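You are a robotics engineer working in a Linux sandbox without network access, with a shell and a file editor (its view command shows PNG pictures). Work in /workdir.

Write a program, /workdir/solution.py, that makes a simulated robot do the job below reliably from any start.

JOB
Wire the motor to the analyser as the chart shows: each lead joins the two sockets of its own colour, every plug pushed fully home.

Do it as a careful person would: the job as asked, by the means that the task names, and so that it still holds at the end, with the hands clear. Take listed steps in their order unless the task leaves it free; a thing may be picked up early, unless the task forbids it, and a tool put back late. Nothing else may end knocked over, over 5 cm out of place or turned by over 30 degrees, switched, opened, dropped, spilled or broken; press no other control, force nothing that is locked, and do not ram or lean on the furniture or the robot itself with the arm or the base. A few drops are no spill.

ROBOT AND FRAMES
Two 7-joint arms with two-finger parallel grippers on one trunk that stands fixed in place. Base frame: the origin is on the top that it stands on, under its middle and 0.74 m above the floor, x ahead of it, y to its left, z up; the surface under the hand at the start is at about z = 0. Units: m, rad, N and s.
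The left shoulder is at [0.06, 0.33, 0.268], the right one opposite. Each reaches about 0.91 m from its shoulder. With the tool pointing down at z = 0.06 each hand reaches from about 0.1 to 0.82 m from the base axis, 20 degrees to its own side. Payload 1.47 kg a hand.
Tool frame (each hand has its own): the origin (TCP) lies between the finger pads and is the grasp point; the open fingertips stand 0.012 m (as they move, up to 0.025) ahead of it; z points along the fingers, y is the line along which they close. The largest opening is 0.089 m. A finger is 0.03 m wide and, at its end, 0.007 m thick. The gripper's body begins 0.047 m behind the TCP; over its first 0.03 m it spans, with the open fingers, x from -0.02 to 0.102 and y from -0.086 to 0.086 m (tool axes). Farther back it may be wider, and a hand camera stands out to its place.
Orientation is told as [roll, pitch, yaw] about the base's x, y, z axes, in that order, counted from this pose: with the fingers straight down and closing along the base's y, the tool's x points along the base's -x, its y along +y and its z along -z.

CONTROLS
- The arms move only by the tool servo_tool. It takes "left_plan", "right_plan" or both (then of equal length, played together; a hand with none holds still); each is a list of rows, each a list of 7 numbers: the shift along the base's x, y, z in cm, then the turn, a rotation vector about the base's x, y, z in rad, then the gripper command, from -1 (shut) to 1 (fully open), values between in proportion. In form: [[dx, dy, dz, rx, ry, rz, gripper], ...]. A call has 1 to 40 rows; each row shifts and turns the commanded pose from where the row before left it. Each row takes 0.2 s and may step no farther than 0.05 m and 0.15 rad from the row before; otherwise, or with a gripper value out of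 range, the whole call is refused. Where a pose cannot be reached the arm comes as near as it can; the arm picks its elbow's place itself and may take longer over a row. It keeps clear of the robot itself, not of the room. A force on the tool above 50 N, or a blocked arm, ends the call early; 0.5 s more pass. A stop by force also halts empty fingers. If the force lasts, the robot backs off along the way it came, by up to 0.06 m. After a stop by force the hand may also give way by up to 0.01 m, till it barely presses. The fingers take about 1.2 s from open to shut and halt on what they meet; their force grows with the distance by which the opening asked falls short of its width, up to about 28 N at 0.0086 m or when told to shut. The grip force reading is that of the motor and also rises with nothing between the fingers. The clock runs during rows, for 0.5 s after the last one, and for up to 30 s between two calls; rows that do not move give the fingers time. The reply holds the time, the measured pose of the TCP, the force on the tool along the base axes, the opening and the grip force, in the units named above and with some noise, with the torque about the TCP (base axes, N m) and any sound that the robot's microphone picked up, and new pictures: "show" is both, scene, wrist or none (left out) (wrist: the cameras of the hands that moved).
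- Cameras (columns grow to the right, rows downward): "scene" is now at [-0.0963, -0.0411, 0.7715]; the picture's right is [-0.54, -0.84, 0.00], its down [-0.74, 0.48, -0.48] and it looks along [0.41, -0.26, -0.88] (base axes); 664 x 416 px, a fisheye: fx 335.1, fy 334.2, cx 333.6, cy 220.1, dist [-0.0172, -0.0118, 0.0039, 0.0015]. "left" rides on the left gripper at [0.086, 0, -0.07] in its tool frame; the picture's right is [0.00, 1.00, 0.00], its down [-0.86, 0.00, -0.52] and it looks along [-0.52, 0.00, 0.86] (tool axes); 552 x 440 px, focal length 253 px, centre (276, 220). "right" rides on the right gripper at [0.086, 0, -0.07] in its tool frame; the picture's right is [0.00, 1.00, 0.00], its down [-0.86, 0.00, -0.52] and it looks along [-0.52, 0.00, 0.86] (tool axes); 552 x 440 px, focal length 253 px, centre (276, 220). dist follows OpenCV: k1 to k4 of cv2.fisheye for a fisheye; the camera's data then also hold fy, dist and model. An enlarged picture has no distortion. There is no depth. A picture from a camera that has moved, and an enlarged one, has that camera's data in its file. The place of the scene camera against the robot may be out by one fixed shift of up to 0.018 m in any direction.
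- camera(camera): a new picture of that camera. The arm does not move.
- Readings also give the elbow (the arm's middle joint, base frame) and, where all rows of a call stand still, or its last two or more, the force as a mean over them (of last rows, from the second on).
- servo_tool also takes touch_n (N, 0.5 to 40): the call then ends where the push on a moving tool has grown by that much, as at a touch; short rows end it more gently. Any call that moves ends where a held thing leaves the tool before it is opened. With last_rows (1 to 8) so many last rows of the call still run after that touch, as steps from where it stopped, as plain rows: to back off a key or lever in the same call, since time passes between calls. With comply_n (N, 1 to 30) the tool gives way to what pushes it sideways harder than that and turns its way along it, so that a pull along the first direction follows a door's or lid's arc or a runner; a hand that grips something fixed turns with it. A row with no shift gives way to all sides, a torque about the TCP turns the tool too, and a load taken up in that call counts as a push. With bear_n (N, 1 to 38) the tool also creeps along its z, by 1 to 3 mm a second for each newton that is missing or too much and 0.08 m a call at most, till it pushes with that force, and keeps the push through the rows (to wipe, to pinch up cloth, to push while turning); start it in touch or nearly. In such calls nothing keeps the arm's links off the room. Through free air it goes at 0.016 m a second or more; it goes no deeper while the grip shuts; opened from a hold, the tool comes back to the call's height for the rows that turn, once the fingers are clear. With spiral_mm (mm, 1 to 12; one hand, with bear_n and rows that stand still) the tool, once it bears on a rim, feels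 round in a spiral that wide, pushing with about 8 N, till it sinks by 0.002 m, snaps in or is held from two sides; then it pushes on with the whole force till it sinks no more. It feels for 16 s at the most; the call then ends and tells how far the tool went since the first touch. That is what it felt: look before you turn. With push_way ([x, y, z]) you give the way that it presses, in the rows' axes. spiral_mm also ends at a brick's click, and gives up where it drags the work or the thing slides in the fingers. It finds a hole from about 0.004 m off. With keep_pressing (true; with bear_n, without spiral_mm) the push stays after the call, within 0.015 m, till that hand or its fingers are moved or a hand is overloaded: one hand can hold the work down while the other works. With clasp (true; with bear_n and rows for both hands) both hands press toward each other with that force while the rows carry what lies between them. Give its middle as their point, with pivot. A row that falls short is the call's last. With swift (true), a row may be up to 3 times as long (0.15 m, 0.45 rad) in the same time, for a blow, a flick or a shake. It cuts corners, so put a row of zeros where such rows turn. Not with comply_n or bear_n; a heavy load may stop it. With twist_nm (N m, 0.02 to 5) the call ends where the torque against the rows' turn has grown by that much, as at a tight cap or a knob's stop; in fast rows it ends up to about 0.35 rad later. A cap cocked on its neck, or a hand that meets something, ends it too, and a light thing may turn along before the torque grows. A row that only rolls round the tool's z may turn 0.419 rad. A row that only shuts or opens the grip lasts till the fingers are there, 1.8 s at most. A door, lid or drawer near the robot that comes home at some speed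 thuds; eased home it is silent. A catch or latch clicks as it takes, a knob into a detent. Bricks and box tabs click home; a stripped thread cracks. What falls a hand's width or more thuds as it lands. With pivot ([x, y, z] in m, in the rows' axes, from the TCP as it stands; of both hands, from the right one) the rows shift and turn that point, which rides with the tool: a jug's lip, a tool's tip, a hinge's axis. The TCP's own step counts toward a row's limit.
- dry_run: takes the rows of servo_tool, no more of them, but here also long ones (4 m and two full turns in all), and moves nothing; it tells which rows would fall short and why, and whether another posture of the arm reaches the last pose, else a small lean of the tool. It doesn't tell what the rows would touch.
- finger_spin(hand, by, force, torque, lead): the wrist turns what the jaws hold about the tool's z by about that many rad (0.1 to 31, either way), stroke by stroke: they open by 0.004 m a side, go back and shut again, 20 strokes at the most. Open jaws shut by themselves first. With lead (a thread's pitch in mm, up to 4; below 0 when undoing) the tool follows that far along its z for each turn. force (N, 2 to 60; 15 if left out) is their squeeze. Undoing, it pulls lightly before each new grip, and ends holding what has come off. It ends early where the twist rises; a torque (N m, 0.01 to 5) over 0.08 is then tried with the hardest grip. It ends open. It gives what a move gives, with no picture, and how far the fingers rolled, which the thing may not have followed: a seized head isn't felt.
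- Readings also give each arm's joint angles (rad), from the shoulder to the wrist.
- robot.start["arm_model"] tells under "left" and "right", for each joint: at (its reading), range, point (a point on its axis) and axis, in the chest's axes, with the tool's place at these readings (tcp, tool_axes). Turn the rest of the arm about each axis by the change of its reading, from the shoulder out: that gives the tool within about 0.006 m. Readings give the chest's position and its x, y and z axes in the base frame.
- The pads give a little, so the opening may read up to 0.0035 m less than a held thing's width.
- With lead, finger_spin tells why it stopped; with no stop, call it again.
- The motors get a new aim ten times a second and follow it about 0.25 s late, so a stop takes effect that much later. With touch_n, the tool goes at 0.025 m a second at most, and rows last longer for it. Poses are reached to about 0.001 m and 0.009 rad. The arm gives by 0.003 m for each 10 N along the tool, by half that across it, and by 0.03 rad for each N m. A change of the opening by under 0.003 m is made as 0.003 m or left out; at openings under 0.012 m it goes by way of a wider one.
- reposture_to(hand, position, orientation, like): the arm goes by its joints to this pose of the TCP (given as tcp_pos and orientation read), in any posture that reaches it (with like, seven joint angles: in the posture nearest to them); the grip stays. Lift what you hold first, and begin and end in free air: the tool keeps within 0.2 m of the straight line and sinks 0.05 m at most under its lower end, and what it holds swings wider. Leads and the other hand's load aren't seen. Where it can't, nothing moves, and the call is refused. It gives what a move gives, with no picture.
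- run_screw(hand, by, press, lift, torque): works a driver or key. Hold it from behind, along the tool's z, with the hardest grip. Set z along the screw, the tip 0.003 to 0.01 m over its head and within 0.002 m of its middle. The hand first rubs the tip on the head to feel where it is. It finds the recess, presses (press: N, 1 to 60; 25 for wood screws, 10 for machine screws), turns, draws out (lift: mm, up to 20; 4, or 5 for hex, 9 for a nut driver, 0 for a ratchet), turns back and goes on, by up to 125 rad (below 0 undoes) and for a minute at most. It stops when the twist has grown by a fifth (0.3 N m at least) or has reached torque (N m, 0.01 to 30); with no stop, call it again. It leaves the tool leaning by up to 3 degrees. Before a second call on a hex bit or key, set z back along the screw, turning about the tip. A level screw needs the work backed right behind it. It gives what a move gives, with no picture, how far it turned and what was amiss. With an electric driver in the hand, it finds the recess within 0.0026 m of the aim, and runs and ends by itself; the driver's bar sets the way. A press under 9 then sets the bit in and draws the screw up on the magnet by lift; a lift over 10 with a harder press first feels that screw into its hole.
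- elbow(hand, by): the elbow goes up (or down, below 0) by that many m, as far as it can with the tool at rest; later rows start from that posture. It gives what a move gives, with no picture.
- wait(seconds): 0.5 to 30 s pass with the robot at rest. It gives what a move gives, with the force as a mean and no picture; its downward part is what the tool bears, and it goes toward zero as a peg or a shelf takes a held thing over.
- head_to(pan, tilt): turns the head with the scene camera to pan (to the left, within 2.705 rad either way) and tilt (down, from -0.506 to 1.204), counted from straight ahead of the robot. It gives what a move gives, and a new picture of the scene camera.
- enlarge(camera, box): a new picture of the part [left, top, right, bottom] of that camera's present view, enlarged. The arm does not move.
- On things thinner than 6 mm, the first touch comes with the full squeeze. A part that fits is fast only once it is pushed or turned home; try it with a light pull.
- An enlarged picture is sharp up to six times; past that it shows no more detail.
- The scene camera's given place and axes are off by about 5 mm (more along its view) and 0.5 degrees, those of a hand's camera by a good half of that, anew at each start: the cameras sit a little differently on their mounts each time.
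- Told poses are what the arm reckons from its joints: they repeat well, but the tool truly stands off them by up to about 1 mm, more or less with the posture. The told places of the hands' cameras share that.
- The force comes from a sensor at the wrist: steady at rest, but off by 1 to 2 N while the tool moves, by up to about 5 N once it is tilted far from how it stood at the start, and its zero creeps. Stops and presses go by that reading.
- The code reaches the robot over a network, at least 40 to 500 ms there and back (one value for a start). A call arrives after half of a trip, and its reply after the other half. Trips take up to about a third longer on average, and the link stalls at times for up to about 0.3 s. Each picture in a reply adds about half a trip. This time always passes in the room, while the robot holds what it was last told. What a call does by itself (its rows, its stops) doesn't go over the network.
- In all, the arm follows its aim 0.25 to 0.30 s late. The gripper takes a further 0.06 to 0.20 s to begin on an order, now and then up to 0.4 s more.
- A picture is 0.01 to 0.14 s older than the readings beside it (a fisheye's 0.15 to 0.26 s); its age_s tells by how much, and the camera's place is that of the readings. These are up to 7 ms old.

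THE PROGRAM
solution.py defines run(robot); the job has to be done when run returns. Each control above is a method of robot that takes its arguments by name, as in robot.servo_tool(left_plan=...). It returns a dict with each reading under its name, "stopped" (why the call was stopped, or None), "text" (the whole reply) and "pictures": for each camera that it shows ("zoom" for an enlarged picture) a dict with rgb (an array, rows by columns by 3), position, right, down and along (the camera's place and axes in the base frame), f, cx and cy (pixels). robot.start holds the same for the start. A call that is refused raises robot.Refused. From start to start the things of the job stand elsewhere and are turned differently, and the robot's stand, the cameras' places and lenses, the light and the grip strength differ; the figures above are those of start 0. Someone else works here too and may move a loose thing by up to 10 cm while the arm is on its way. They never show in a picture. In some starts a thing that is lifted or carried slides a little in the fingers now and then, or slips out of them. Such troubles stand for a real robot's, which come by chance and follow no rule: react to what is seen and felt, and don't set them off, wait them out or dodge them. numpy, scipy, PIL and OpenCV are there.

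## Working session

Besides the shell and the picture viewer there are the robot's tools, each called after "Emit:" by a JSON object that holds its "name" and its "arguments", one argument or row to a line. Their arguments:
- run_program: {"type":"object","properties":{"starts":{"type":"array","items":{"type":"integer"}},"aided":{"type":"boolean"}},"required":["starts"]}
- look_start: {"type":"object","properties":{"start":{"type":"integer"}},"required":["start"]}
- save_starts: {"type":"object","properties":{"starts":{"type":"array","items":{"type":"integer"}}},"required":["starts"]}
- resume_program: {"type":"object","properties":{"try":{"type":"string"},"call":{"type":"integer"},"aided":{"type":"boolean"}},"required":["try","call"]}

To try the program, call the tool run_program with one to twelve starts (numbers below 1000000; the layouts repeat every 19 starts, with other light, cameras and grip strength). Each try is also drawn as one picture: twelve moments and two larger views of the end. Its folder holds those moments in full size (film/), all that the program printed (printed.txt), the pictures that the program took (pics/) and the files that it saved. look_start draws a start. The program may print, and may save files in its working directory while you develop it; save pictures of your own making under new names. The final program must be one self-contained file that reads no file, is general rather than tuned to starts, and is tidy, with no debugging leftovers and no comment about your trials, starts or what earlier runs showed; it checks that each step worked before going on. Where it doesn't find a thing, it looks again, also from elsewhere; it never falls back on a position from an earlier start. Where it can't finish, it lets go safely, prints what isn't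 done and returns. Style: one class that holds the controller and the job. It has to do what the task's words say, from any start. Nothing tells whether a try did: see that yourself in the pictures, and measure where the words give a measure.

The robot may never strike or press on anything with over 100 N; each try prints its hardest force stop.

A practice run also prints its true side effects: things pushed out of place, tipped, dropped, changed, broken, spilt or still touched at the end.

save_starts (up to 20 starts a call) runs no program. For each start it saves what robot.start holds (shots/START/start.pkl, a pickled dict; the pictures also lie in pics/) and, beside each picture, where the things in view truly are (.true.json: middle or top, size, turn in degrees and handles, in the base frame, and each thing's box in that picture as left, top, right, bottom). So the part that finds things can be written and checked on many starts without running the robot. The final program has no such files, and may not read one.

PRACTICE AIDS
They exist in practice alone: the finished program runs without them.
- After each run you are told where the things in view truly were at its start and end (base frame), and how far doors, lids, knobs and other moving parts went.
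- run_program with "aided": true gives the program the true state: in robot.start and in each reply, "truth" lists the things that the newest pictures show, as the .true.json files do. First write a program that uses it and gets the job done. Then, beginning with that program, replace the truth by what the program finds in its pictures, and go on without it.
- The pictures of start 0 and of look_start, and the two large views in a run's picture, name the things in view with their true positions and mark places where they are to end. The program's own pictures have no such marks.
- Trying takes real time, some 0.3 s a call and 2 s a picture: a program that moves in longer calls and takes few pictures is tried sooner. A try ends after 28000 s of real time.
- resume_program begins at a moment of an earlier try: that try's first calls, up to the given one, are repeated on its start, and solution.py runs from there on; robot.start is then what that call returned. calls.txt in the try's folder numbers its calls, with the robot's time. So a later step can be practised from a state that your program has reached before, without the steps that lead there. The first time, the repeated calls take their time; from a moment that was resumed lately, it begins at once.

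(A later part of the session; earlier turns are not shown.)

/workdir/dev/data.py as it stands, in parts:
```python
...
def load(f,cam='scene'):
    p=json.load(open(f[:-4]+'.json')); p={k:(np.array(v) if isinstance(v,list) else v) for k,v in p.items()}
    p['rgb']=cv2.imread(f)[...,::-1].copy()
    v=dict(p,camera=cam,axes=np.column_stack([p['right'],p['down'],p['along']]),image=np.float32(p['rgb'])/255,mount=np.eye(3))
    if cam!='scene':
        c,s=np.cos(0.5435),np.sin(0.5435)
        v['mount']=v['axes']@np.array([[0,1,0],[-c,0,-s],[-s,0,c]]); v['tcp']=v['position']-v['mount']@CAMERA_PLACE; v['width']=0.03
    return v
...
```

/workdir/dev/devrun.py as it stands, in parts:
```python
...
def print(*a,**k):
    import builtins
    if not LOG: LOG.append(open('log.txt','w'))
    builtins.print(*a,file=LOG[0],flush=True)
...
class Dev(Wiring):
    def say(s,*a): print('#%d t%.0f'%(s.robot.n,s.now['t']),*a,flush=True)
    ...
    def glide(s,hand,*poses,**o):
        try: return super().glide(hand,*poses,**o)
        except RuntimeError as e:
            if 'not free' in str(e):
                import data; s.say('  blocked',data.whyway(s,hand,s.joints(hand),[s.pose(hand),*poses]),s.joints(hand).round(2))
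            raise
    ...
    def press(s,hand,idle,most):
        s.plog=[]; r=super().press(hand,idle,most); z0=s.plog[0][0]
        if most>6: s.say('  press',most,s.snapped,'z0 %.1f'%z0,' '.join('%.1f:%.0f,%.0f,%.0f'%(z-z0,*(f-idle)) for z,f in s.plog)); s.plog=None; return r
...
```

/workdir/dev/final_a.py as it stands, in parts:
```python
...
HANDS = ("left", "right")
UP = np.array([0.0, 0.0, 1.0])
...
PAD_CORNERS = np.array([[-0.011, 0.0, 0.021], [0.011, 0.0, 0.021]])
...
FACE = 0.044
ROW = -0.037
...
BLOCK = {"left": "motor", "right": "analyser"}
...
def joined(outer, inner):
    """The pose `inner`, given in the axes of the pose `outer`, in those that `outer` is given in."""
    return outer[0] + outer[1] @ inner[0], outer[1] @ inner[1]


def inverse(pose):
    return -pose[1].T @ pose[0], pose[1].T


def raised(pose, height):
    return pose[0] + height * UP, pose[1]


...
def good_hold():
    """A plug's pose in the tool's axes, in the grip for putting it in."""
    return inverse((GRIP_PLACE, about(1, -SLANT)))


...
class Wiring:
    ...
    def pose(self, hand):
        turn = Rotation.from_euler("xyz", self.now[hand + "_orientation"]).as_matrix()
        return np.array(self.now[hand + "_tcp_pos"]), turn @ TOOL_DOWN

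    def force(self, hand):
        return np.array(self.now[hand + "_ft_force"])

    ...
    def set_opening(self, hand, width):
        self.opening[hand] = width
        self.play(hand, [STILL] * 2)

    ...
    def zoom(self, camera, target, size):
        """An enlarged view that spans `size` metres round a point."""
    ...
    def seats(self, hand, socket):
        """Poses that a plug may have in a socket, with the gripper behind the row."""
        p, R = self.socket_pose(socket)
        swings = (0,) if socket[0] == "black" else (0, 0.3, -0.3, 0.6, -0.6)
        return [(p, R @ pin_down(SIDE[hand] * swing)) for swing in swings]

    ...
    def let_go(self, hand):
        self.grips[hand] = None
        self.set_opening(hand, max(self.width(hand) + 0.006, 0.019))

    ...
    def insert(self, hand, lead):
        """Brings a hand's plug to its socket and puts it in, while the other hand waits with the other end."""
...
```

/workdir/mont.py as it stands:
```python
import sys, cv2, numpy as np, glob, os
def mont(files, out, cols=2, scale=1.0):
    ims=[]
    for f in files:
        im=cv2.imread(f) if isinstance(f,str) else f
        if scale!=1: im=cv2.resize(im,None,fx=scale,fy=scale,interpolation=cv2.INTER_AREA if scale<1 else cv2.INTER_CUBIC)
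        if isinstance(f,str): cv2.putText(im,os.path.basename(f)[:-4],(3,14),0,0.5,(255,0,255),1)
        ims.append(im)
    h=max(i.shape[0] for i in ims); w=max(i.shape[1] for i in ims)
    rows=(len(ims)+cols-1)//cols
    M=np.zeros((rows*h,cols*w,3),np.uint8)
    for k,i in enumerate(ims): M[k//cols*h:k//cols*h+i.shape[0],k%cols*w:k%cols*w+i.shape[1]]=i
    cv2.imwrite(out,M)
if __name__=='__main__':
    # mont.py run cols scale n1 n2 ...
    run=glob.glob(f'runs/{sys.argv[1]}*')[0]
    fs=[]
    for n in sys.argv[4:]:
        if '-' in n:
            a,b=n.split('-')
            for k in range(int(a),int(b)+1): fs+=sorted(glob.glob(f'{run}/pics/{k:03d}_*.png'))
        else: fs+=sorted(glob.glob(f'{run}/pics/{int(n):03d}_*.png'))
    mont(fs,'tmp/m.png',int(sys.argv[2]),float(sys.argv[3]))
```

```bash
cd /workdir; cat > hist.py <<'E'
import sys; sys.path.insert(0,'dev')
import glob,pickle,numpy as np
from data import *
d=glob.glob('runs/%s*'%sys.argv[1])[0]; sock=tuple(sys.argv[2:4])
s=pickle.load(open(sorted(glob.glob(d+'/s*.pkl'))[-1],'rb'))[0]; o,R=s['rig']; p=o+R@(ROW,s['sockets'][sock],0.056)
last=None
for f in sorted(glob.glob(d+'/v*.pkl')):
    T=[t for t in pickle.load(open(f,'rb'))['truth'] or [] if 'plug' in t['name'] and np.linalg.norm(p-t['centre'])<0.006]
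    if T:
        k=(T[0]['centre'][2],T[0]['foot_top_z'],T[0]['tilt'])
        if k!=last: print(f[-8:-4],k,end='; '); last=k
print()
E
python3 hist.py 069_start1029 black motor; python3 hist.py 069_start193 black analyser; python3 hist.py 069_start1022 black analyser;  python3 hist.py 069_start1019 blue analyser; python3 hist.py 069_start209 blue motor; python3 hist.py 069_start206 blue motor; for r in 1029 193 1022; do grep -B3 -A1 "IN ('black" runs/069_start$r/log.txt | grep -v "heard\|peck\|look" | cut -c1-260; done
```

```text
0345 (0.061, [0.039, 0.083], 2); 0355 (0.058, [0.036, 0.079], 2); 0363 (0.058, [0.036, 0.08], 2); 0606 (0.058, [0.036, 0.08], 3); 1372 (0.058, [0.036, 0.08], 2); 
0141 (0.061, [0.039, 0.083], 2); 0152 (0.058, [0.036, 0.08], 2); 0169 (0.058, [0.036, 0.08], 1); 0199 (0.058, [0.036, 0.08], 0); 0372 (0.058, [0.036, 0.08], 1); 0657 (0.058, [0.036, 0.08], 2); 
0924 (0.061, [0.039, 0.083], 3); 0935 (0.057, [0.036, 0.079], 3); 0946 (0.058, [0.036, 0.079], 1); 
1142 (0.058, [0.034, 0.083], 1); 1154 (0.054, [0.03, 0.078], 1); 1369 (0.054, [0.03, 0.078], 0); 1597 (0.054, [0.03, 0.079], 3); 1608 (0.054, [0.03, 0.079], 2); 1624 (0.054, [0.03, 0.078], 1); 1643 (0.056, [0.032, 0.08], 1); 
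0156 (0.061, [0.036, 0.085], 3); 0179 (0.054, [0.03, 0.078], 1); 0195 (0.054, [0.03, 0.079], 1); 0206 (0.055, [0.03, 0.079], 0); 0446 (0.055, [0.031, 0.079], 0); 0694 (0.055, [0.03, 0.079], 1); 0809 (0.055, [0.031, 0.079], 0); 
0484 (0.059, [0.035, 0.083], 1); 0495 (0.055, [0.031, 0.079], 1); 0661 (0.055, [0.031, 0.079], 0); 
#282 t454   press 13 False z0 80.7 0.0:0,-0,4 -0.5:-0,-1,5 -0.8:-1,-0,8 -1.9:-1,0,9 -2.3:-1,-0,10 -3.0:-2,-1,13 -3.1:-0,-1,14 -2.9:1,2,0
#293 t468   press 18 True z0 77.8 0.0:0,2,3 -0.1:-1,-1,10 -0.1:0,-2,12 -0.3:-0,-1,14 -3.3:0,1,8 -4.3:-1,0,9 -4.3:0,-2,12 -4.4:-0,-2,17 -4.5:-1,-2,20 -4.4:1,1,6
#294 t468 IN ('black', 'analyser') | err [ 0.2  0.2 -0.5] true yaw0 tilt89
#300 t484 == black
--
#344 t565   press 13 False z0 79.0 0.0:-1,-0,5 -0.2:-1,0,6 -1.1:-1,1,7 -1.5:0,2,8 -1.7:-1,-0,10 -2.5:-1,0,13 -2.7:-2,0,14 -2.4:2,-3,0
#354 t577   press 18 True z0 76.6 0.0:-0,0,6 0.0:0,1,9 -0.1:-2,2,12 -0.4:-1,1,14 -3.4:-0,-0,9 -3.4:-1,2,12 -3.4:-2,1,17 -3.5:-3,2,20 -3.4:1,-3,2
#355 t577 IN ('black', 'motor') | err [ 0.4  0.7 -1.5] true yaw-1 tilt88
#364 t599 GAPS left bla 1.6(0.21)
#140 t290   press 13 False z0 79.5 0.0:1,-1,6 -0.3:0,-2,9 -0.3:-0,-2,10 -1.7:-1,-0,11 -1.8:-1,-0,12 -2.2:-1,-1,14 -2.0:1,3,1
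#151 t306   press 18 True z0 77.4 0.0:0,0,4 0.0:-0,-1,7 0.0:-1,-0,12 -0.5:-2,-3,15 -3.3:0,0,10 -3.3:-2,-0,12 -3.3:-0,-1,15 -3.3:-1,-2,18 -3.4:-2,-3,24 -3.3:2,2,3
#152 t306 IN ('black', 'analyser') | err [-0.7  0.5 -1.5] true yaw0 tilt88
#158 t324 == black
--
#198 t406   press 13 False z0 77.9 0.0:1,-0,4 0.0:0,1,6 -0.5:-0,1,8 -1.2:-1,0,11 -1.6:-1,0,13 -1.3:0,-2,1
#209 t421   press 18 True z0 76.6 0.0:1,-0,4 -0.1:0,0,6 -0.1:-0,1,10 -0.2:-1,2,12 -0.5:-2,0,15 -3.9:-1,2,12 -3.9:-1,2,14 -3.9:-2,1,16 -3.9:-2,2,22 -3.8:1,-2,3
#210 t421 IN ('black', 'motor') | err [-0.8  1.  -0.5] true yaw-1 tilt87
#219 t443 GAPS left bla 0.0(0.19)
#870 t1535   press 13 False z0 81.8 0.0:1,-1,3 -0.2:0,1,6 -0.5:0,2,10 -1.7:0,0,9 -2.3:-0,1,12 -2.8:0,3,14 -2.7:0,-3,1
#882 t1549   press 18 True z0 79.1 0.0:0,-0,4 0.0:-0,1,7 0.0:-0,1,10 -0.1:-0,2,12 -0.4:-1,1,14 -4.2:-0,-0,8 -4.5:-1,0,11 -4.6:0,1,14 -4.6:-1,2,17 -4.7:-0,3,20 -4.6:1,-1,6
#883 t1549 IN ('black', 'motor') | err [-0.3 -0.4  0.5] true yaw-9 tilt89
#888 t1564 == black
--
#923 t1632   press 13 False z0 79.6 0.0:1,-0,3 -0.3:1,-1,6 -0.7:0,-2,10 -1.6:-0,0,10 -2.1:-1,-0,13 -2.5:-2,-0,14 -2.4:1,2,0
#934 t1644   press 18 True z0 77.2 0.0:0,-0,4 0.0:-0,-1,7 -0.1:-1,-2,10 -0.1:-2,0,12 -0.1:-1,-1,15 -0.6:-1,-1,18 -3.5:-0,0,12 -3.5:-1,-0,15 -3.6:-2,-1,21 -3.5:2,2,2
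#935 t1644 IN ('black', 'analyser') | err [-1.2 -0.  -0.5] true yaw-9 tilt87
#943 t1665 GAPS left blu 0.0(0.14) ora 0.0(0.30) yel 0.0(0.26) bla 0.0(0.21)
```

```bash
cd /workdir; cat > depth2.py <<'E'
import sys,re; sys.path.insert(0,'/workdir/dev')
from data import *
import json,collections
rows=[]
for d in sorted(sum((glob.glob('runs/%s*'%a) for a in sys.argv[1:]),[])):
    L=open(d+'/log.txt').read().split('\n'); s=pickle.load(open(sorted(glob.glob(d+'/s*.pkl'))[-1],'rb'))[0]; o,R=s['rig']
    for i,l in enumerate(L):
        a=l.split()
        if len(a)>3 and a[2]=='IN':
            n=int(a[0][1:]); sock=tuple(re.findall(r"'(\w+)'",l)[:2]); pr=[x for x in L[:i] if ' press ' in x and 'True' in x][-1]
            z=[(float(x),int(f)) for x,f in re.findall(r'(-?\d+\.\d):-?\d+,-?\d+,(-?\d+)',pr)]
            k=np.argmin(np.diff([x for x,_ in z])[-8:])+max(len(z)-9,0); trav=z[k][0]-z[-2][0]
            v=pickle.load(open(d+'/v%04d.pkl'%n,'rb')); p=o+R@(ROW,s['sockets'][sock],0.055)
            T=[t for t in v['truth'] if 'plug' in t['name'] and np.linalg.norm(p-t['centre'])<0.008]
            low=(v['tcp']+PAD_CORNERS@v['mount'].T)[:,2].min()-0.0045-FACE
            if T: rows.append((sock[0]=='black',round(low*1000,1),round(trav,1),T[0]['centre'][2],T[0]['foot_top_z'],T[0]['tilt'],d[5:8]+d[14:],n))
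rows.sort()
for r in rows:
    if r[0] and (r[1]<2.6 or r[3]>0.057) or not r[0] and (r[1]<2 or r[3]>0.054): print(*r)
for k in (0,1): print(k,np.percentile([r[1] for r in rows if r[0]==k],[0,10,50,90,100]),np.percentile([r[2] for r in rows if r[0]==k],[0,10,50,90,100]))
E
python3 depth2.py 066 069
```

```text
False 0.8 4.1 0.054 [0.03, 0.078] 1 069209 238
False 1.1 3.6 0.054 [0.03, 0.079] 1 066171 1038
False 1.2 3.9 0.054 [0.03, 0.079] 1 0691029 823
False 1.3 3.5 0.054 [0.03, 0.079] 1 0691023 866
False 1.3 3.7 0.054 [0.03, 0.078] 2 0691023 487
False 1.3 4.2 0.054 [0.03, 0.078] 0 066181 220
False 1.3 4.2 0.054 [0.03, 0.078] 1 066187 711
False 1.3 4.4 0.054 [0.03, 0.078] 0 066183 714
False 1.4 3.4 0.055 [0.03, 0.079] 2 0691022 149
False 1.5 4.3 0.054 [0.03, 0.078] 1 069208 803
False 1.6 4.4 0.054 [0.03, 0.078] 1 0691007 224
False 1.7 4.0 0.054 [0.03, 0.078] 1 066176 662
False 1.7 4.1 0.054 [0.03, 0.078] 2 0691017 152
False 1.7 4.3 0.054 [0.03, 0.078] 1 0691022 208
False 1.7 4.5 0.054 [0.03, 0.078] 0 066188 618
False 1.8 2.8 0.055 [0.031, 0.079] 1 069206 495
False 1.8 4.1 0.054 [0.03, 0.078] 0 066181 864
False 1.9 4.1 0.054 [0.03, 0.078] 1 066171 222
True 1.1 3.1 0.058 [0.036, 0.079] 2 0691029 355
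True 1.1 3.4 0.057 [0.036, 0.079] 3 069193 210
True 1.1 3.9 0.057 [0.035, 0.079] 2 0691023 152
True 1.1 4.0 0.057 [0.035, 0.079] 2 066181 371
True 1.2 4.1 0.057 [0.035, 0.078] 3 066188 208
True 1.2 4.2 0.057 [0.035, 0.078] 1 069205 352
True 1.3 3.5 0.057 [0.035, 0.079] 3 069208 149
True 1.3 3.9 0.057 [0.035, 0.078] 2 066183 238
True 1.3 4.2 0.057 [0.035, 0.078] 1 0691029 294
True 1.3 4.2 0.057 [0.035, 0.078] 2 066171 416
True 1.4 3.5 0.057 [0.036, 0.079] 2 066172 152
True 1.4 4.6 0.057 [0.035, 0.078] 3 066176 212
True 1.5 3.9 0.057 [0.035, 0.079] 3 066171 481
True 1.5 4.1 0.057 [0.035, 0.078] 3 066175 220
True 1.5 4.3 0.056 [0.035, 0.078] 2 0691019 166
True 1.6 3.7 0.057 [0.035, 0.079] 3 066187 244
True 1.6 3.8 0.057 [0.035, 0.078] 2 066188 149
True 1.6 3.9 0.057 [0.035, 0.078] 0 066184 379
True 1.6 3.9 0.057 [0.035, 0.078] 4 0691019 1580
True 1.6 4.0 0.057 [0.035, 0.079] 2 0691017 359
True 1.6 4.2 0.057 [0.035, 0.078] 2 066172 206
True 1.7 3.8 0.057 [0.035, 0.079] 3 066186 393
True 1.7 4.0 0.057 [0.035, 0.078] 2 066184 434
True 1.9 3.0 0.057 [0.036, 0.079] 3 0691022 935
True 1.9 3.8 0.057 [0.035, 0.078] 2 066180 152
True 2.0 3.7 0.057 [0.035, 0.078] 1 0691019 1635
True 2.1 0.0 0.057 [0.036, 0.079] 3 069209 479
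True 2.1 4.1 0.056 [0.035, 0.078] 1 066177 309
True 2.2 4.1 0.057 [0.035, 0.078] 1 066177 253
True 2.3 2.9 0.058 [0.036, 0.08] 2 069193 152
True 2.3 3.8 0.057 [0.035, 0.078] 4 066176 152
True 2.5 3.9 0.057 [0.035, 0.078] 3 069200 387
True 2.5 4.1 0.057 [0.035, 0.078] 3 069205 410
0 [0.8  1.71 3.3  6.8  7.5 ] [2.8 3.8 4.2 4.5 5.3]
1 [1.1  1.2  1.9  6.74 8.7 ] [0.   3.28 4.   4.34 4.6 ]
```

```bash
cd /workdir; cat > dev/exp.py <<'E'
import devrun,builtins
from devrun import *
def go(robot):
    run,n={306:('069_start193',152),577:('069_start1029',355)}[min((306,577),key=lambda t:abs(t-robot.start['t']))]
    w=load(robot,run,n); hand=min(HANDS,key=lambda h:w.pose(h)[0][2]); socket=('black',BLOCK[hand]); seat=w.seats(hand,socket)[0]
    def show(tag):
        w.zoom(hand,seat[0]+0.02*UP,0.12); T=[t for t in w.robot.truth if t['name']=='sensor plug' and t['centre'][2]<0.07]; w.say(tag,[(t['centre'],t['foot_top_z'],t['tilt']) for t in T],w.pose(hand)[0],w.force(hand))
    show('before'); w.set_opening(hand,0.022); show('open'); idle=w.force(hand)
    p,R=raised(joined(seat,inverse(good_hold())),0.005)
    w.glide(hand,(p+R[:,1]*(R[:,1]@(w.pose(hand)[0]-p)),R),pace=0.004,touch=8); w.set_opening(hand,0.0); show('regripped')
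    w.snapped=True; w.press(hand,idle,18); show('pressed'); w.let_go(hand); show('let go')
E
cat > solution.py <<'E'
import sys; sys.path.insert(0,'/workdir/dev'); import exp
def run(robot): exp.go(robot)
E
```

```text
(no output)
```

Emit:
{"name": "resume_program", "arguments": {
  "try": "069_start193",
  "call": 152,
  "aided": true
}}

```text
start 193: the program ran to its end; ended at 328 s after 17 calls; force stops 0; side effects: sensor lead is still touched; picture: runs/070_start193/film.png
truly, at the start (base frame, m): blue phase lead middle [0.409, -0.269, 0.003]; blue phase plug middle [0.317, -0.213, 0.006], turned 69.0 degrees; blue phase plug middle [0.302, -0.252, 0.006], turned 69.0 degrees; yellow phase lead middle [0.446, 0.405, 0.003]; yellow phase plug middle [0.338, 0.412, 0.006], turned 98.0 degrees; yellow phase plug middle [0.343, 0.37, 0.006], turned 98.0 degrees; orange phase lead middle [0.383, 0.21, 0.02]; orange phase plug middle [0.346, 0.253, 0.006], turned 56.0 degrees; orange phase plug middle [0.323, 0.218, 0.006], turned 56.0 degrees; sensor lead middle [0.36, -0.365, 0.003]; sensor plug middle [0.275, -0.301, 0.006], turned 64.0 degrees; sensor plug middle [0.257, -0.339, 0.006], turned 64.0 degrees; wiring chart middle [0.531, 0.077, 0.133], turned -88.0 degrees; motor test rig middle [0.25, 0.013, 0.027], turned -91.0 degrees
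truly, at the end (base frame, m): blue phase lead middle [0.409, -0.269, 0.003]; blue phase plug middle [0.302, -0.252, 0.006], turned 69.0 degrees; yellow phase lead middle [0.446, 0.405, 0.003]; yellow phase plug middle [0.338, 0.412, 0.006], turned 98.0 degrees; yellow phase plug middle [0.343, 0.37, 0.006], turned 98.0 degrees; orange phase lead middle [0.383, 0.21, 0.02]; orange phase plug middle [0.346, 0.253, 0.006], turned 56.0 degrees; orange phase plug middle [0.323, 0.218, 0.006], turned 56.0 degrees; sensor lead middle [0.211, 0.051, 0.175]; sensor plug middle [0.215, -0.018, 0.057], turned -91.0 degrees; motor test rig middle [0.25, 0.013, 0.027], turned -91.0 degrees; wiring chart middle [0.531, 0.077, 0.133], turned -88.0 degrees
```

Emit:
{"name": "resume_program", "arguments": {
  "try": "069_start1029",
  "call": 355,
  "aided": true
}}

```text
start 1029: the program ran to its end; ended at 595 s after 17 calls; force stops 0; side effects: none; picture: runs/071_start1029/film.png
truly, at the start (base frame, m): blue phase lead middle [0.409, -0.27, 0.003]; blue phase plug middle [0.317, -0.213, 0.006], turned 69.0 degrees; blue phase plug middle [0.302, -0.252, 0.006], turned 69.0 degrees; yellow phase lead middle [0.446, 0.405, 0.003]; yellow phase plug middle [0.338, 0.412, 0.006], turned 98.0 degrees; yellow phase plug middle [0.344, 0.37, 0.006], turned 98.0 degrees; orange phase lead middle [0.383, 0.21, 0.02]; orange phase plug middle [0.346, 0.253, 0.006], turned 56.0 degrees; orange phase plug middle [0.323, 0.218, 0.006], turned 56.0 degrees; sensor lead middle [0.36, -0.365, 0.003]; sensor plug middle [0.275, -0.301, 0.006], turned 64.0 degrees; sensor plug middle [0.257, -0.339, 0.006], turned 64.0 degrees; wiring chart middle [0.531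, 0.077, 0.133], turned -88.0 degrees; motor test rig middle [0.25, 0.013, 0.027], turned -91.0 degrees
truly, at the end (base frame, m): blue phase lead middle [0.409, -0.27, 0.003]; blue phase plug middle [0.317, -0.213, 0.006], turned 69.0 degrees; blue phase plug middle [0.302, -0.252, 0.006], turned 69.0 degrees; yellow phase lead middle [0.446, 0.405, 0.003]; yellow phase plug middle [0.338, 0.412, 0.006], turned 98.0 degrees; yellow phase plug middle [0.344, 0.37, 0.006], turned 98.0 degrees; orange phase lead middle [0.383, 0.21, 0.02]; orange phase plug middle [0.346, 0.253, 0.006], turned 56.0 degrees; orange phase plug middle [0.323, 0.218, 0.006], turned 56.0 degrees; sensor lead middle [0.151, 0.006, 0.086]; sensor plug middle [0.214, -0.018, 0.057], turned -90.0 degrees; sensor plug middle [0.215, 0.046, 0.057], turned -90.0 degrees; motor test rig middle [0.25, 0.013, 0.027], turned -91.0 degrees; wiring chart middle [0.531, 0.077, 0.133], turned -88.0 degrees
```

```bash
cd /workdir; cp dev/final_a.py solution.py; cat runs/070*/log.txt runs/071*/log.txt | cut -c1-220
```

```text
#153 t306 before [([0.215, -0.018, 0.058], [0.036, 0.08], 2)] [ 0.2239 -0.0168  0.0741] [2.3 2.2 2.9]
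#155 t309 open [([0.215, -0.018, 0.058], [0.036, 0.08], 2)] [ 0.2238 -0.0168  0.0742] [ 0.  -0.4  0.8]
#158 t312 regripped [([0.215, -0.019, 0.058], [0.036, 0.08], 3)] [ 0.2249 -0.0176  0.0797] [0.6 1.3 1.5]
#166 t324   press 18 True z0 79.7 0.0:-0,-0,6 -0.5:-1,-1,7 -1.2:-0,-1,8 -1.3:-1,0,10 -1.4:-2,-0,13 -1.5:-2,-1,16 -1.6:-2,-2,19 -1.5:0,1,5
#167 t324 pressed [([0.215, -0.018, 0.057], [0.035, 0.078], 3)] [ 0.2246 -0.0172  0.0782] [0.2 0.9 5.5]
#169 t327 let go [([0.215, -0.018, 0.057], [0.035, 0.078], 2)] [ 0.2245 -0.0171  0.0781] [ 0.2 -0.2  0. ]
#356 t577 before [([0.214, -0.018, 0.057], [0.035, 0.078], 1), ([0.214, 0.046, 0.058], [0.036, 0.079], 2)] [0.2215 0.0458 0.0733] [ 0.8 -2.9  2.6]
#358 t579 open [([0.214, -0.018, 0.057], [0.035, 0.078], 1), ([0.214, 0.046, 0.058], [0.036, 0.08], 2)] [0.2207 0.0465 0.0734] [ 0.2 -1.7  3.6]
#361 t582 regripped [([0.214, -0.018, 0.057], [0.035, 0.078], 1), ([0.214, 0.046, 0.058], [0.036, 0.08], 2)] [0.2248 0.0458 0.0788] [ 0.3 -2.   0.2]
#369 t593   press 18 True z0 78.8 0.0:-1,1,-0 0.0:-2,2,3 -0.4:-2,0,4 -1.3:-1,1,7 -1.4:-2,1,10 -1.7:-2,1,13 -1.8:-3,3,17 -1.7:-1,0,5
#370 t593 pressed [([0.214, -0.018, 0.057], [0.035, 0.078], 1), ([0.214, 0.046, 0.056], [0.035, 0.078], 1)] [0.2251 0.0459 0.0771] [-0.6 -1.5  8.2]
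#372 t595 let go [([0.214, -0.018, 0.057], [0.035, 0.078], 1), ([0.215, 0.046, 0.057], [0.035, 0.078], 1)] [0.225  0.0459 0.0771] [-0.6 -0.5  0.1]
```

```bash
cd /workdir; cmp solution.py dev/final_a.py && echo same; cmp dev/job.py dev/final_a.py && echo same2; wc -l dev/parts/*.py; cat dev/parts/60_handle.py
```

```text
same
same2
    57 dev/parts/00_head.py
    94 dev/parts/05_things.py
   110 dev/parts/10_geometry.py
    25 dev/parts/12_views.py
   226 dev/parts/14_vision.py
   145 dev/parts/16_plugs.py
    40 dev/parts/20_class.py
   282 dev/parts/30_arm.py
    33 dev/parts/40_look.py
   115 dev/parts/45_survey.py
   149 dev/parts/50_find.py
   136 dev/parts/55_plan.py
   182 dev/parts/58_lead.py
   261 dev/parts/60_handle.py
    99 dev/parts/70_job.py
  1954 total

    # ------------------------------------------------------------------ putting a plug in

    def look_in_hand(self, hand, lead, grip, view, first=False):
        """Measures anew how far the held plug has slid and swung between the pads. Tells whether it is seen.

        After the first look, the ring of its socket shows behind a round plug, so only its edges are followed.
        """
        tool, (p, R) = self.pose(hand), grip.held

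        def settled(slide, leeway):
            def held(x):
                axes = about(1, x[3]) @ R
                return p + R @ (x[:3] + (0, 0, slide - 0.018)) + 0.018 * axes[:, 2], axes

            x, shares = fit(lambda x: [(view, parts, joined(tool, held(x))) for parts in telling_parts(lead)],
                            [0.0005, 0.0015, leeway, 0.12], NEAR)
            return sum(shares), held(x)

        slide, clear = seen_slide(view, lead, joined(tool, grip.held)) if first or lead == "black" else (0, 0)
        likely = settled(slide, 0.001) if clear > 0.2 else settled(0, 0.003)
        rivals = [settled(slide, 0.003) for slide in np.linspace(-0.012, 0.012, 7) if first and lead != "black"]
        share, grip.held = max([likely, *rivals], key=lambda find: find[0] + 0.2 * (find is likely))
        return clear + share > 0.4

    def look_at_socket(self, hand, grip, socket, rig, first=False):
        """Sees the held plug and its socket in one picture. Gives the rig's pose and the line of sight."""
        view = self.zoom(hand, self.socket_pose(socket, rig)[0] + 0.02 * UP, 0.12)
        if not self.look_in_hand(hand, socket[0], grip, view, first) and first:
            raise RuntimeError("the %s plug is not seen in the fingers" % socket[0])
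        rim, hole = socket_marks(self.sockets[socket], socket[0] == "black")
        rig, share = self.fit_rig([view], rig, ROUGH if first else NEAR)
        x, shares = fit(lambda x: [(view, [mark], nudged(rig, np.r_[x, 0, 0, 0])) for mark in (rim, hole)],
                        [0.0015, 0.0015, 0.001], NEAR[1:])
        if share < 0.3 and sum(shares) < 0.3:
            raise RuntimeError("the %s socket of the %s is not seen" % socket)
        rig = nudged(rig, np.r_[x, 0, 0, 0])
        return rig, self.socket_pose(socket, rig)[0] - view["position"]

    def peck(self, hand, tool, depth):
        """Lifts the pin, brings the tool over a pose and pushes down till it bears. Gives the force in free air."""
        self.glide(hand, above(self.pose(hand), tool[0][2] + 0.003), raised(tool, 0.003), pace=0.003)
        for _ in range(3):
            miss = (tool[0] - self.pose(hand)[0]) * (1, 1, 0)
            if np.linalg.norm(miss) > 0.0003:
                self.shift(hand, miss)
        self.play(hand, [STILL] * 2)
        idle = self.force(hand)
        self.shift(hand, -(depth + 0.003) * UP, pace=0.0007, touch=5)
        self.press(hand, idle, 6)
        return idle

    def rake(self, hand, way):
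        """Sweeps the pin along a way close over the rig's face, to push away a cord that may lie there."""
        self.glide(hand, above(way[0], self.pose(hand)[0][2]), pace=0.005)
        self.peck(hand, way[0], 0.004)
        height = self.pose(hand)[0][2] + 0.0015
        self.glide(hand, *(above(tool, height) for tool in way), pace=0.002, touch=8)
        self.shift(hand, 0.02 * UP, pace=0.005)

    def enter(self, hand, grip, socket, seat):
        """Stands the pin on the face beside its hole, sees the way from there, and feels for the hole.

        A face that feels high may be a cord, so it is felt at a second spot. A pin that sticks at the hole's mouth is
        rocked about its tip. Gives the force in free air.
        """
        lead, rig, self.snapped = socket[0], self.rig, False
        place = joined(inverse(rig), seat)

        def tool_at(gap, across=0.0, along=0.0):
            return joined(joined(rig, (place[0] + (across, along, PIN[lead] + gap), place[1])), inverse(grip.held))

        def tip(tool=None):
            p, R = joined(tool or self.pose(hand), grip.held)
            return p + PIN[lead] * R[:, 2]

        if self.glide(hand, tool_at(0.016), pace=0.005, touch=8):
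            raise RuntimeError("something lies over the %s socket of the %s" % socket)
        rig, _ = self.look_at_socket(hand, grip, socket, rig, first=True)
        if socket in self.visits:
            self.rake(hand, [tool_at(0.002, *spot) for spot in RAKES[(self.visits.count(socket) - 1) % len(RAKES)]])
            self.glide(hand, tool_at(0.02), pace=0.005)
        self.visits.append(socket)
        self.glide(hand, tool_at(0.004), tool_at(0.004, -0.01), pace=0.002, touch=6)
        for across in DITHER:
            self.peck(hand, tool_at(0.002, -0.01), 0.004)
            rig, sight = self.look_at_socket(hand, grip, socket, rig)
            hole, face = self.socket_pose(socket, rig)[0], tip()[2]
            if face > FACE + 0.0013:
                self.peck(hand, tool_at(0.002, 0.01), 0.004)
                face = min(face, tip()[2])
            if abs(face - FACE) > 0.0045:
                raise RuntimeError("the pin does not meet the rig's face")
            mouth = hole + sight * (face - hole[2]) / sight[2] + across * rig[1][:, 0]
            p, R = tool_at(0)
            idle = self.peck(hand, (p + mouth - tip((p, R)), R), PIN[lead] - 0.003)
            if face - tip()[2] > 0.0008:
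                self.press(hand, idle, 13)
            for rock in (0.11, -0.22):
                if 0.0012 < face - tip()[2] < 0.003 and not self.snapped:
                    self.glide(hand, pitched(self.pose(hand), rock, mouth), pace=0.003)
                    self.press(hand, idle, 13)
            if face - tip()[2] > 0.0025:
                self.look_in_hand(hand, lead, grip, self.zoom(hand, hole + 0.02 * UP, 0.12))
                if self.snapped or face - tip()[2] > 0.002:
                    return idle
        raise RuntimeError("the %s plug does not find its socket" % lead)

    def bear_down(self, hand, idle, most, strokes):
        """Pushes down in small strokes, giving way sideways, till the push reaches `most` or a plug snaps in."""
        snapped = self.snapped
        for _ in range(strokes):
            load = self.force(hand) - idle
            if self.snapped != snapped or load[2] > most:
                break
            aside = np.clip(load[:2] / SIDE_STIFFNESS, -0.0005, 0.0005)
            self.play(hand, [np.r_[aside, -0.0012, 0, 0, 0], STILL, STILL])

    def press(self, hand, idle, most):
        """Pushes up to a force, and a plug that snaps in on to its stop. Notes how far it springs back when eased."""
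        if not self.snapped:
            self.bear_down(hand, idle, most, 20)
        if self.snapped:
            self.bear_down(hand, idle, FIRM_PUSH, 7)
        lowest, excess = self.pose(hand)[0][2], self.force(hand)[2] - idle[2] - (5 if self.snapped else 0)
        self.play(hand, [np.r_[0, 0, max(excess, 0) / STIFFNESS, 0, 0, 0], STILL, STILL])
        self.rebound = self.pose(hand)[0][2] - lowest

    def push_home(self, hand, grip, socket, seat, idle):
        """Pushes the entered plug till it snaps in. If it sticks, it is left to right itself and gripped again."""
        if not self.snapped:
            self.press(hand, idle, 18)
        for gap in (0.009, 0.007):
            if not self.snapped:
                p, R = raised(joined(seat, inverse(good_hold())), gap)
                self.set_opening(hand, grip.width + 0.005)
                self.glide(hand, (p + R[:, 1] * (R[:, 1] @ (self.pose(hand)[0] - p)), R), pace=0.004, touch=8)
                self.set_opening(hand, 0.0)
                if abs(self.width(hand) - grip.width) > 0.002:
                    self.let_go(hand)
                    break
                grip.held = good_hold()
                self.press(hand, idle, 30)
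        if not self.snapped:
            grip.chances = 0
            raise RuntimeError("the %s plug does not go home" % socket[0])
        if self.rebound > 0.00055 and self.visits.count(socket) <= len(RAKES):
            self.shift(hand, 0.025 * UP, pace=0.002)
            grip.chances += 1
            raise RuntimeError("the %s plug springs back from its socket" % socket[0])

    def lay_forward(self, hand, lead):
        """Lifts a lead whose other end is in over the row, and lets its slack down in front of the rig."""
        p, R = joined(self.seats(hand, (lead, BLOCK[hand]))[0], inverse(self.grips[hand].held))
        apart = self.sockets[lead, "motor"] - self.sockets[lead, "analyser"]
        for reach in (0.1, 0.07, 0.04):
            front = p - reach * self.rig[1][:, 0], R
            way = [raised((p, R), np.sqrt(STRETCH ** 2 - apart ** 2)),
                   raised(front, np.sqrt(STRETCH ** 2 - apart ** 2 - reach ** 2)), above(front, WAITING - 0.03)]
            if self.finger_room(raised(way[-1], -0.025), 0.02, self.room) > 0.01 and self.is_free(hand, *way):
                self.carry(hand, *way)
                return

    def insert(self, hand, lead):
        """Brings a hand's plug to its socket and puts it in, while the other hand waits with the other end."""
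        grip, socket, other = self.grips[hand], (lead, BLOCK[hand]), OTHER[hand]
        grip.chances -= 1
        if not self.grips[other]:
            self.lay_forward(hand, lead)
        plans = list(self.ways_in(hand, self.joints(hand)[None], self.pose(hand), grip.held, socket))
        if not plans:
            raise RuntimeError("the fingers have no room at the %s socket of the %s" % socket)
        plan = best_of(plans) or max(plans, key=lambda plan: plan.room)
        if self.grips[other]:
            waiting = self.waiting_pose(other, socket)
            self.together({hand: plan.way[0], other: above(waiting, plan.way[0][0][2])})
            self.carry(other, waiting)
        self.carry(hand, *plan.way)
        self.push_home(hand, grip, socket, plan.seat, self.enter(hand, grip, socket, plan.seat))
        self.plugged[socket] = 0.0
        self.let_go(hand)
        self.withdraw(hand)
        self.park(hand)
        if lead == "black" and not self.open_sockets(lead) and self.is_cramped():
            if not self.attempt(self.tuck, hand):
                self.withdraw(hand)
                self.park(hand)
                self.tuck(other)

    def tuck(self, hand):
        """Pinches both legs of the black lead's loop and curls it down, so that it does not rest on the camera post."""
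        origin, axes = self.rig
        way = [(origin + axes @ (ROW - x, 0, z), axes @ tool_axes(np.pi, -lean)) for x, z, lean in TUCKING]
        self.set_opening(hand, FULL_WIDTH)
        self.get_ready(hand, None, way)
        self.glide(hand, *way[1:3], pace=0.01, touch=6)
        try:
            self.set_opening(hand, 0.0)
            self.glide(hand, *way[3:5], pace=0.005, touch=5)
        finally:
            self.set_opening(hand, 0.07)
        self.glide(hand, way[5], pace=0.01, touch=8)

    def unplug(self, hand, lead):
        """Draws a plug out of its socket, to put it in again or to take the lead's other end anew."""
        socket, other = (lead, BLOCK[hand]), OTHER[hand]
        if self.grips[other]:
            self.carry(other, self.waiting_pose(other, socket))
        tool = raised(joined(self.seats(hand, socket)[0], inverse(good_hold())), self.plugged[socket] + 0.001)
        over, entry, top = self.lane(tool)
        self.set_opening(hand, 0.026 if lead == "black" else 0.021)
        self.get_ready(hand, lead, [top])
        self.carry(hand, entry, over)
        self.glide(hand, tool, pace=0.003, touch=8)
        self.shut(hand, good_hold(), 2)
        del self.plugged[socket]
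        self.glide(hand, over, pace=0.002)
        self.carry(hand, entry, top)

    def gap_under(self, view, rig, socket):
        """How high a plug is seen to stand over its socket: 0 if its foot is hidden, None if it is not there."""
        lead, (p, R) = socket[0], self.socket_pose(socket, rig)
        if not is_shown(view, lead, (p, R @ pin_down(0))):
            return None
        parts, found = [(corners, SHADED[lead]) for corners, _ in plug_parts(lead)[:2]], []
        for gap in (0, 0.003, 0.006, 0.009):
            x, (share,) = fit(lambda x: [(view, parts, nudged((p + gap * UP, R @ pin_down(0)), x))],
                              [0.0003, 0.001, 0.003, 0.02, 0.005, 0.02 if lead == "black" else 0.3], NEAR[1:])
            found.append((share - 10 * gap, gap - x[2]))
        share, gap = max(found)
        return max(gap, 0.0) if share > 0.25 else 0.0

    def inspect(self, hand):
        """Looks at the plugs in a hand's block, and notes how high they stand or that they are gone."""
        origin, axes = self.rig
        middle = origin + axes @ (ROW, 0.078 * SIDE[hand], FACE)
        tools = [joined((middle, axes @ pin_down(SIDE[hand] * swing)), inverse(good_hold()))
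                 for swing in (0, 0.3, -0.3)]
        self.park(OTHER[hand])
        self.set_opening(hand, FULL_WIDTH)
        self.get_ready(hand, None, *([raised(self.lane(tool)[-1], 0.015)] for tool in tools))
        view = self.zoom(hand, middle + 0.015 * UP, 0.2)
        self.park(hand)
        rig, share = self.fit_rig([view], self.rig, ROUGH[2:])
        if share < 0.2:
            raise RuntimeError("the %s's sockets are not seen" % BLOCK[hand])
        gaps = {socket: self.gap_under(view, rig, socket) for socket in self.plugged if socket[1] == BLOCK[hand]}
        before = {lead: len(self.undone(lead)) for lead in LEADS}
        self.plugged = {socket: gap for socket, gap in {**self.plugged, **gaps}.items() if gap is not None}
        for lead in LEADS:
            self.setbacks[lead] += len(self.undone(lead)) > before[lead]

    def withdraw(self, hand):
        """Takes a hand back up to free air, by another way if it meets something on the first."""
        tool = self.pose(hand)
        if tool[0][2] < WAITING - 0.01:
            ways = [self.lane(tool)] * bool(tool[1][2, 0] < -0.3) + [[above(tool, CORD_HEIGHT + 0.04)]]
            ways.sort(key=lambda way: -min(self.trace(hand, self.joints(hand), [tool, *way])[1][0], -0.004))
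            if self.glide(hand, *ways[0], pace=0.02, touch=8):
                self.glide(hand, raised(tool, 0.025), pace=0.01, touch=15)
                self.glide(hand, ways[-1][-1], pace=0.01, touch=20)
```

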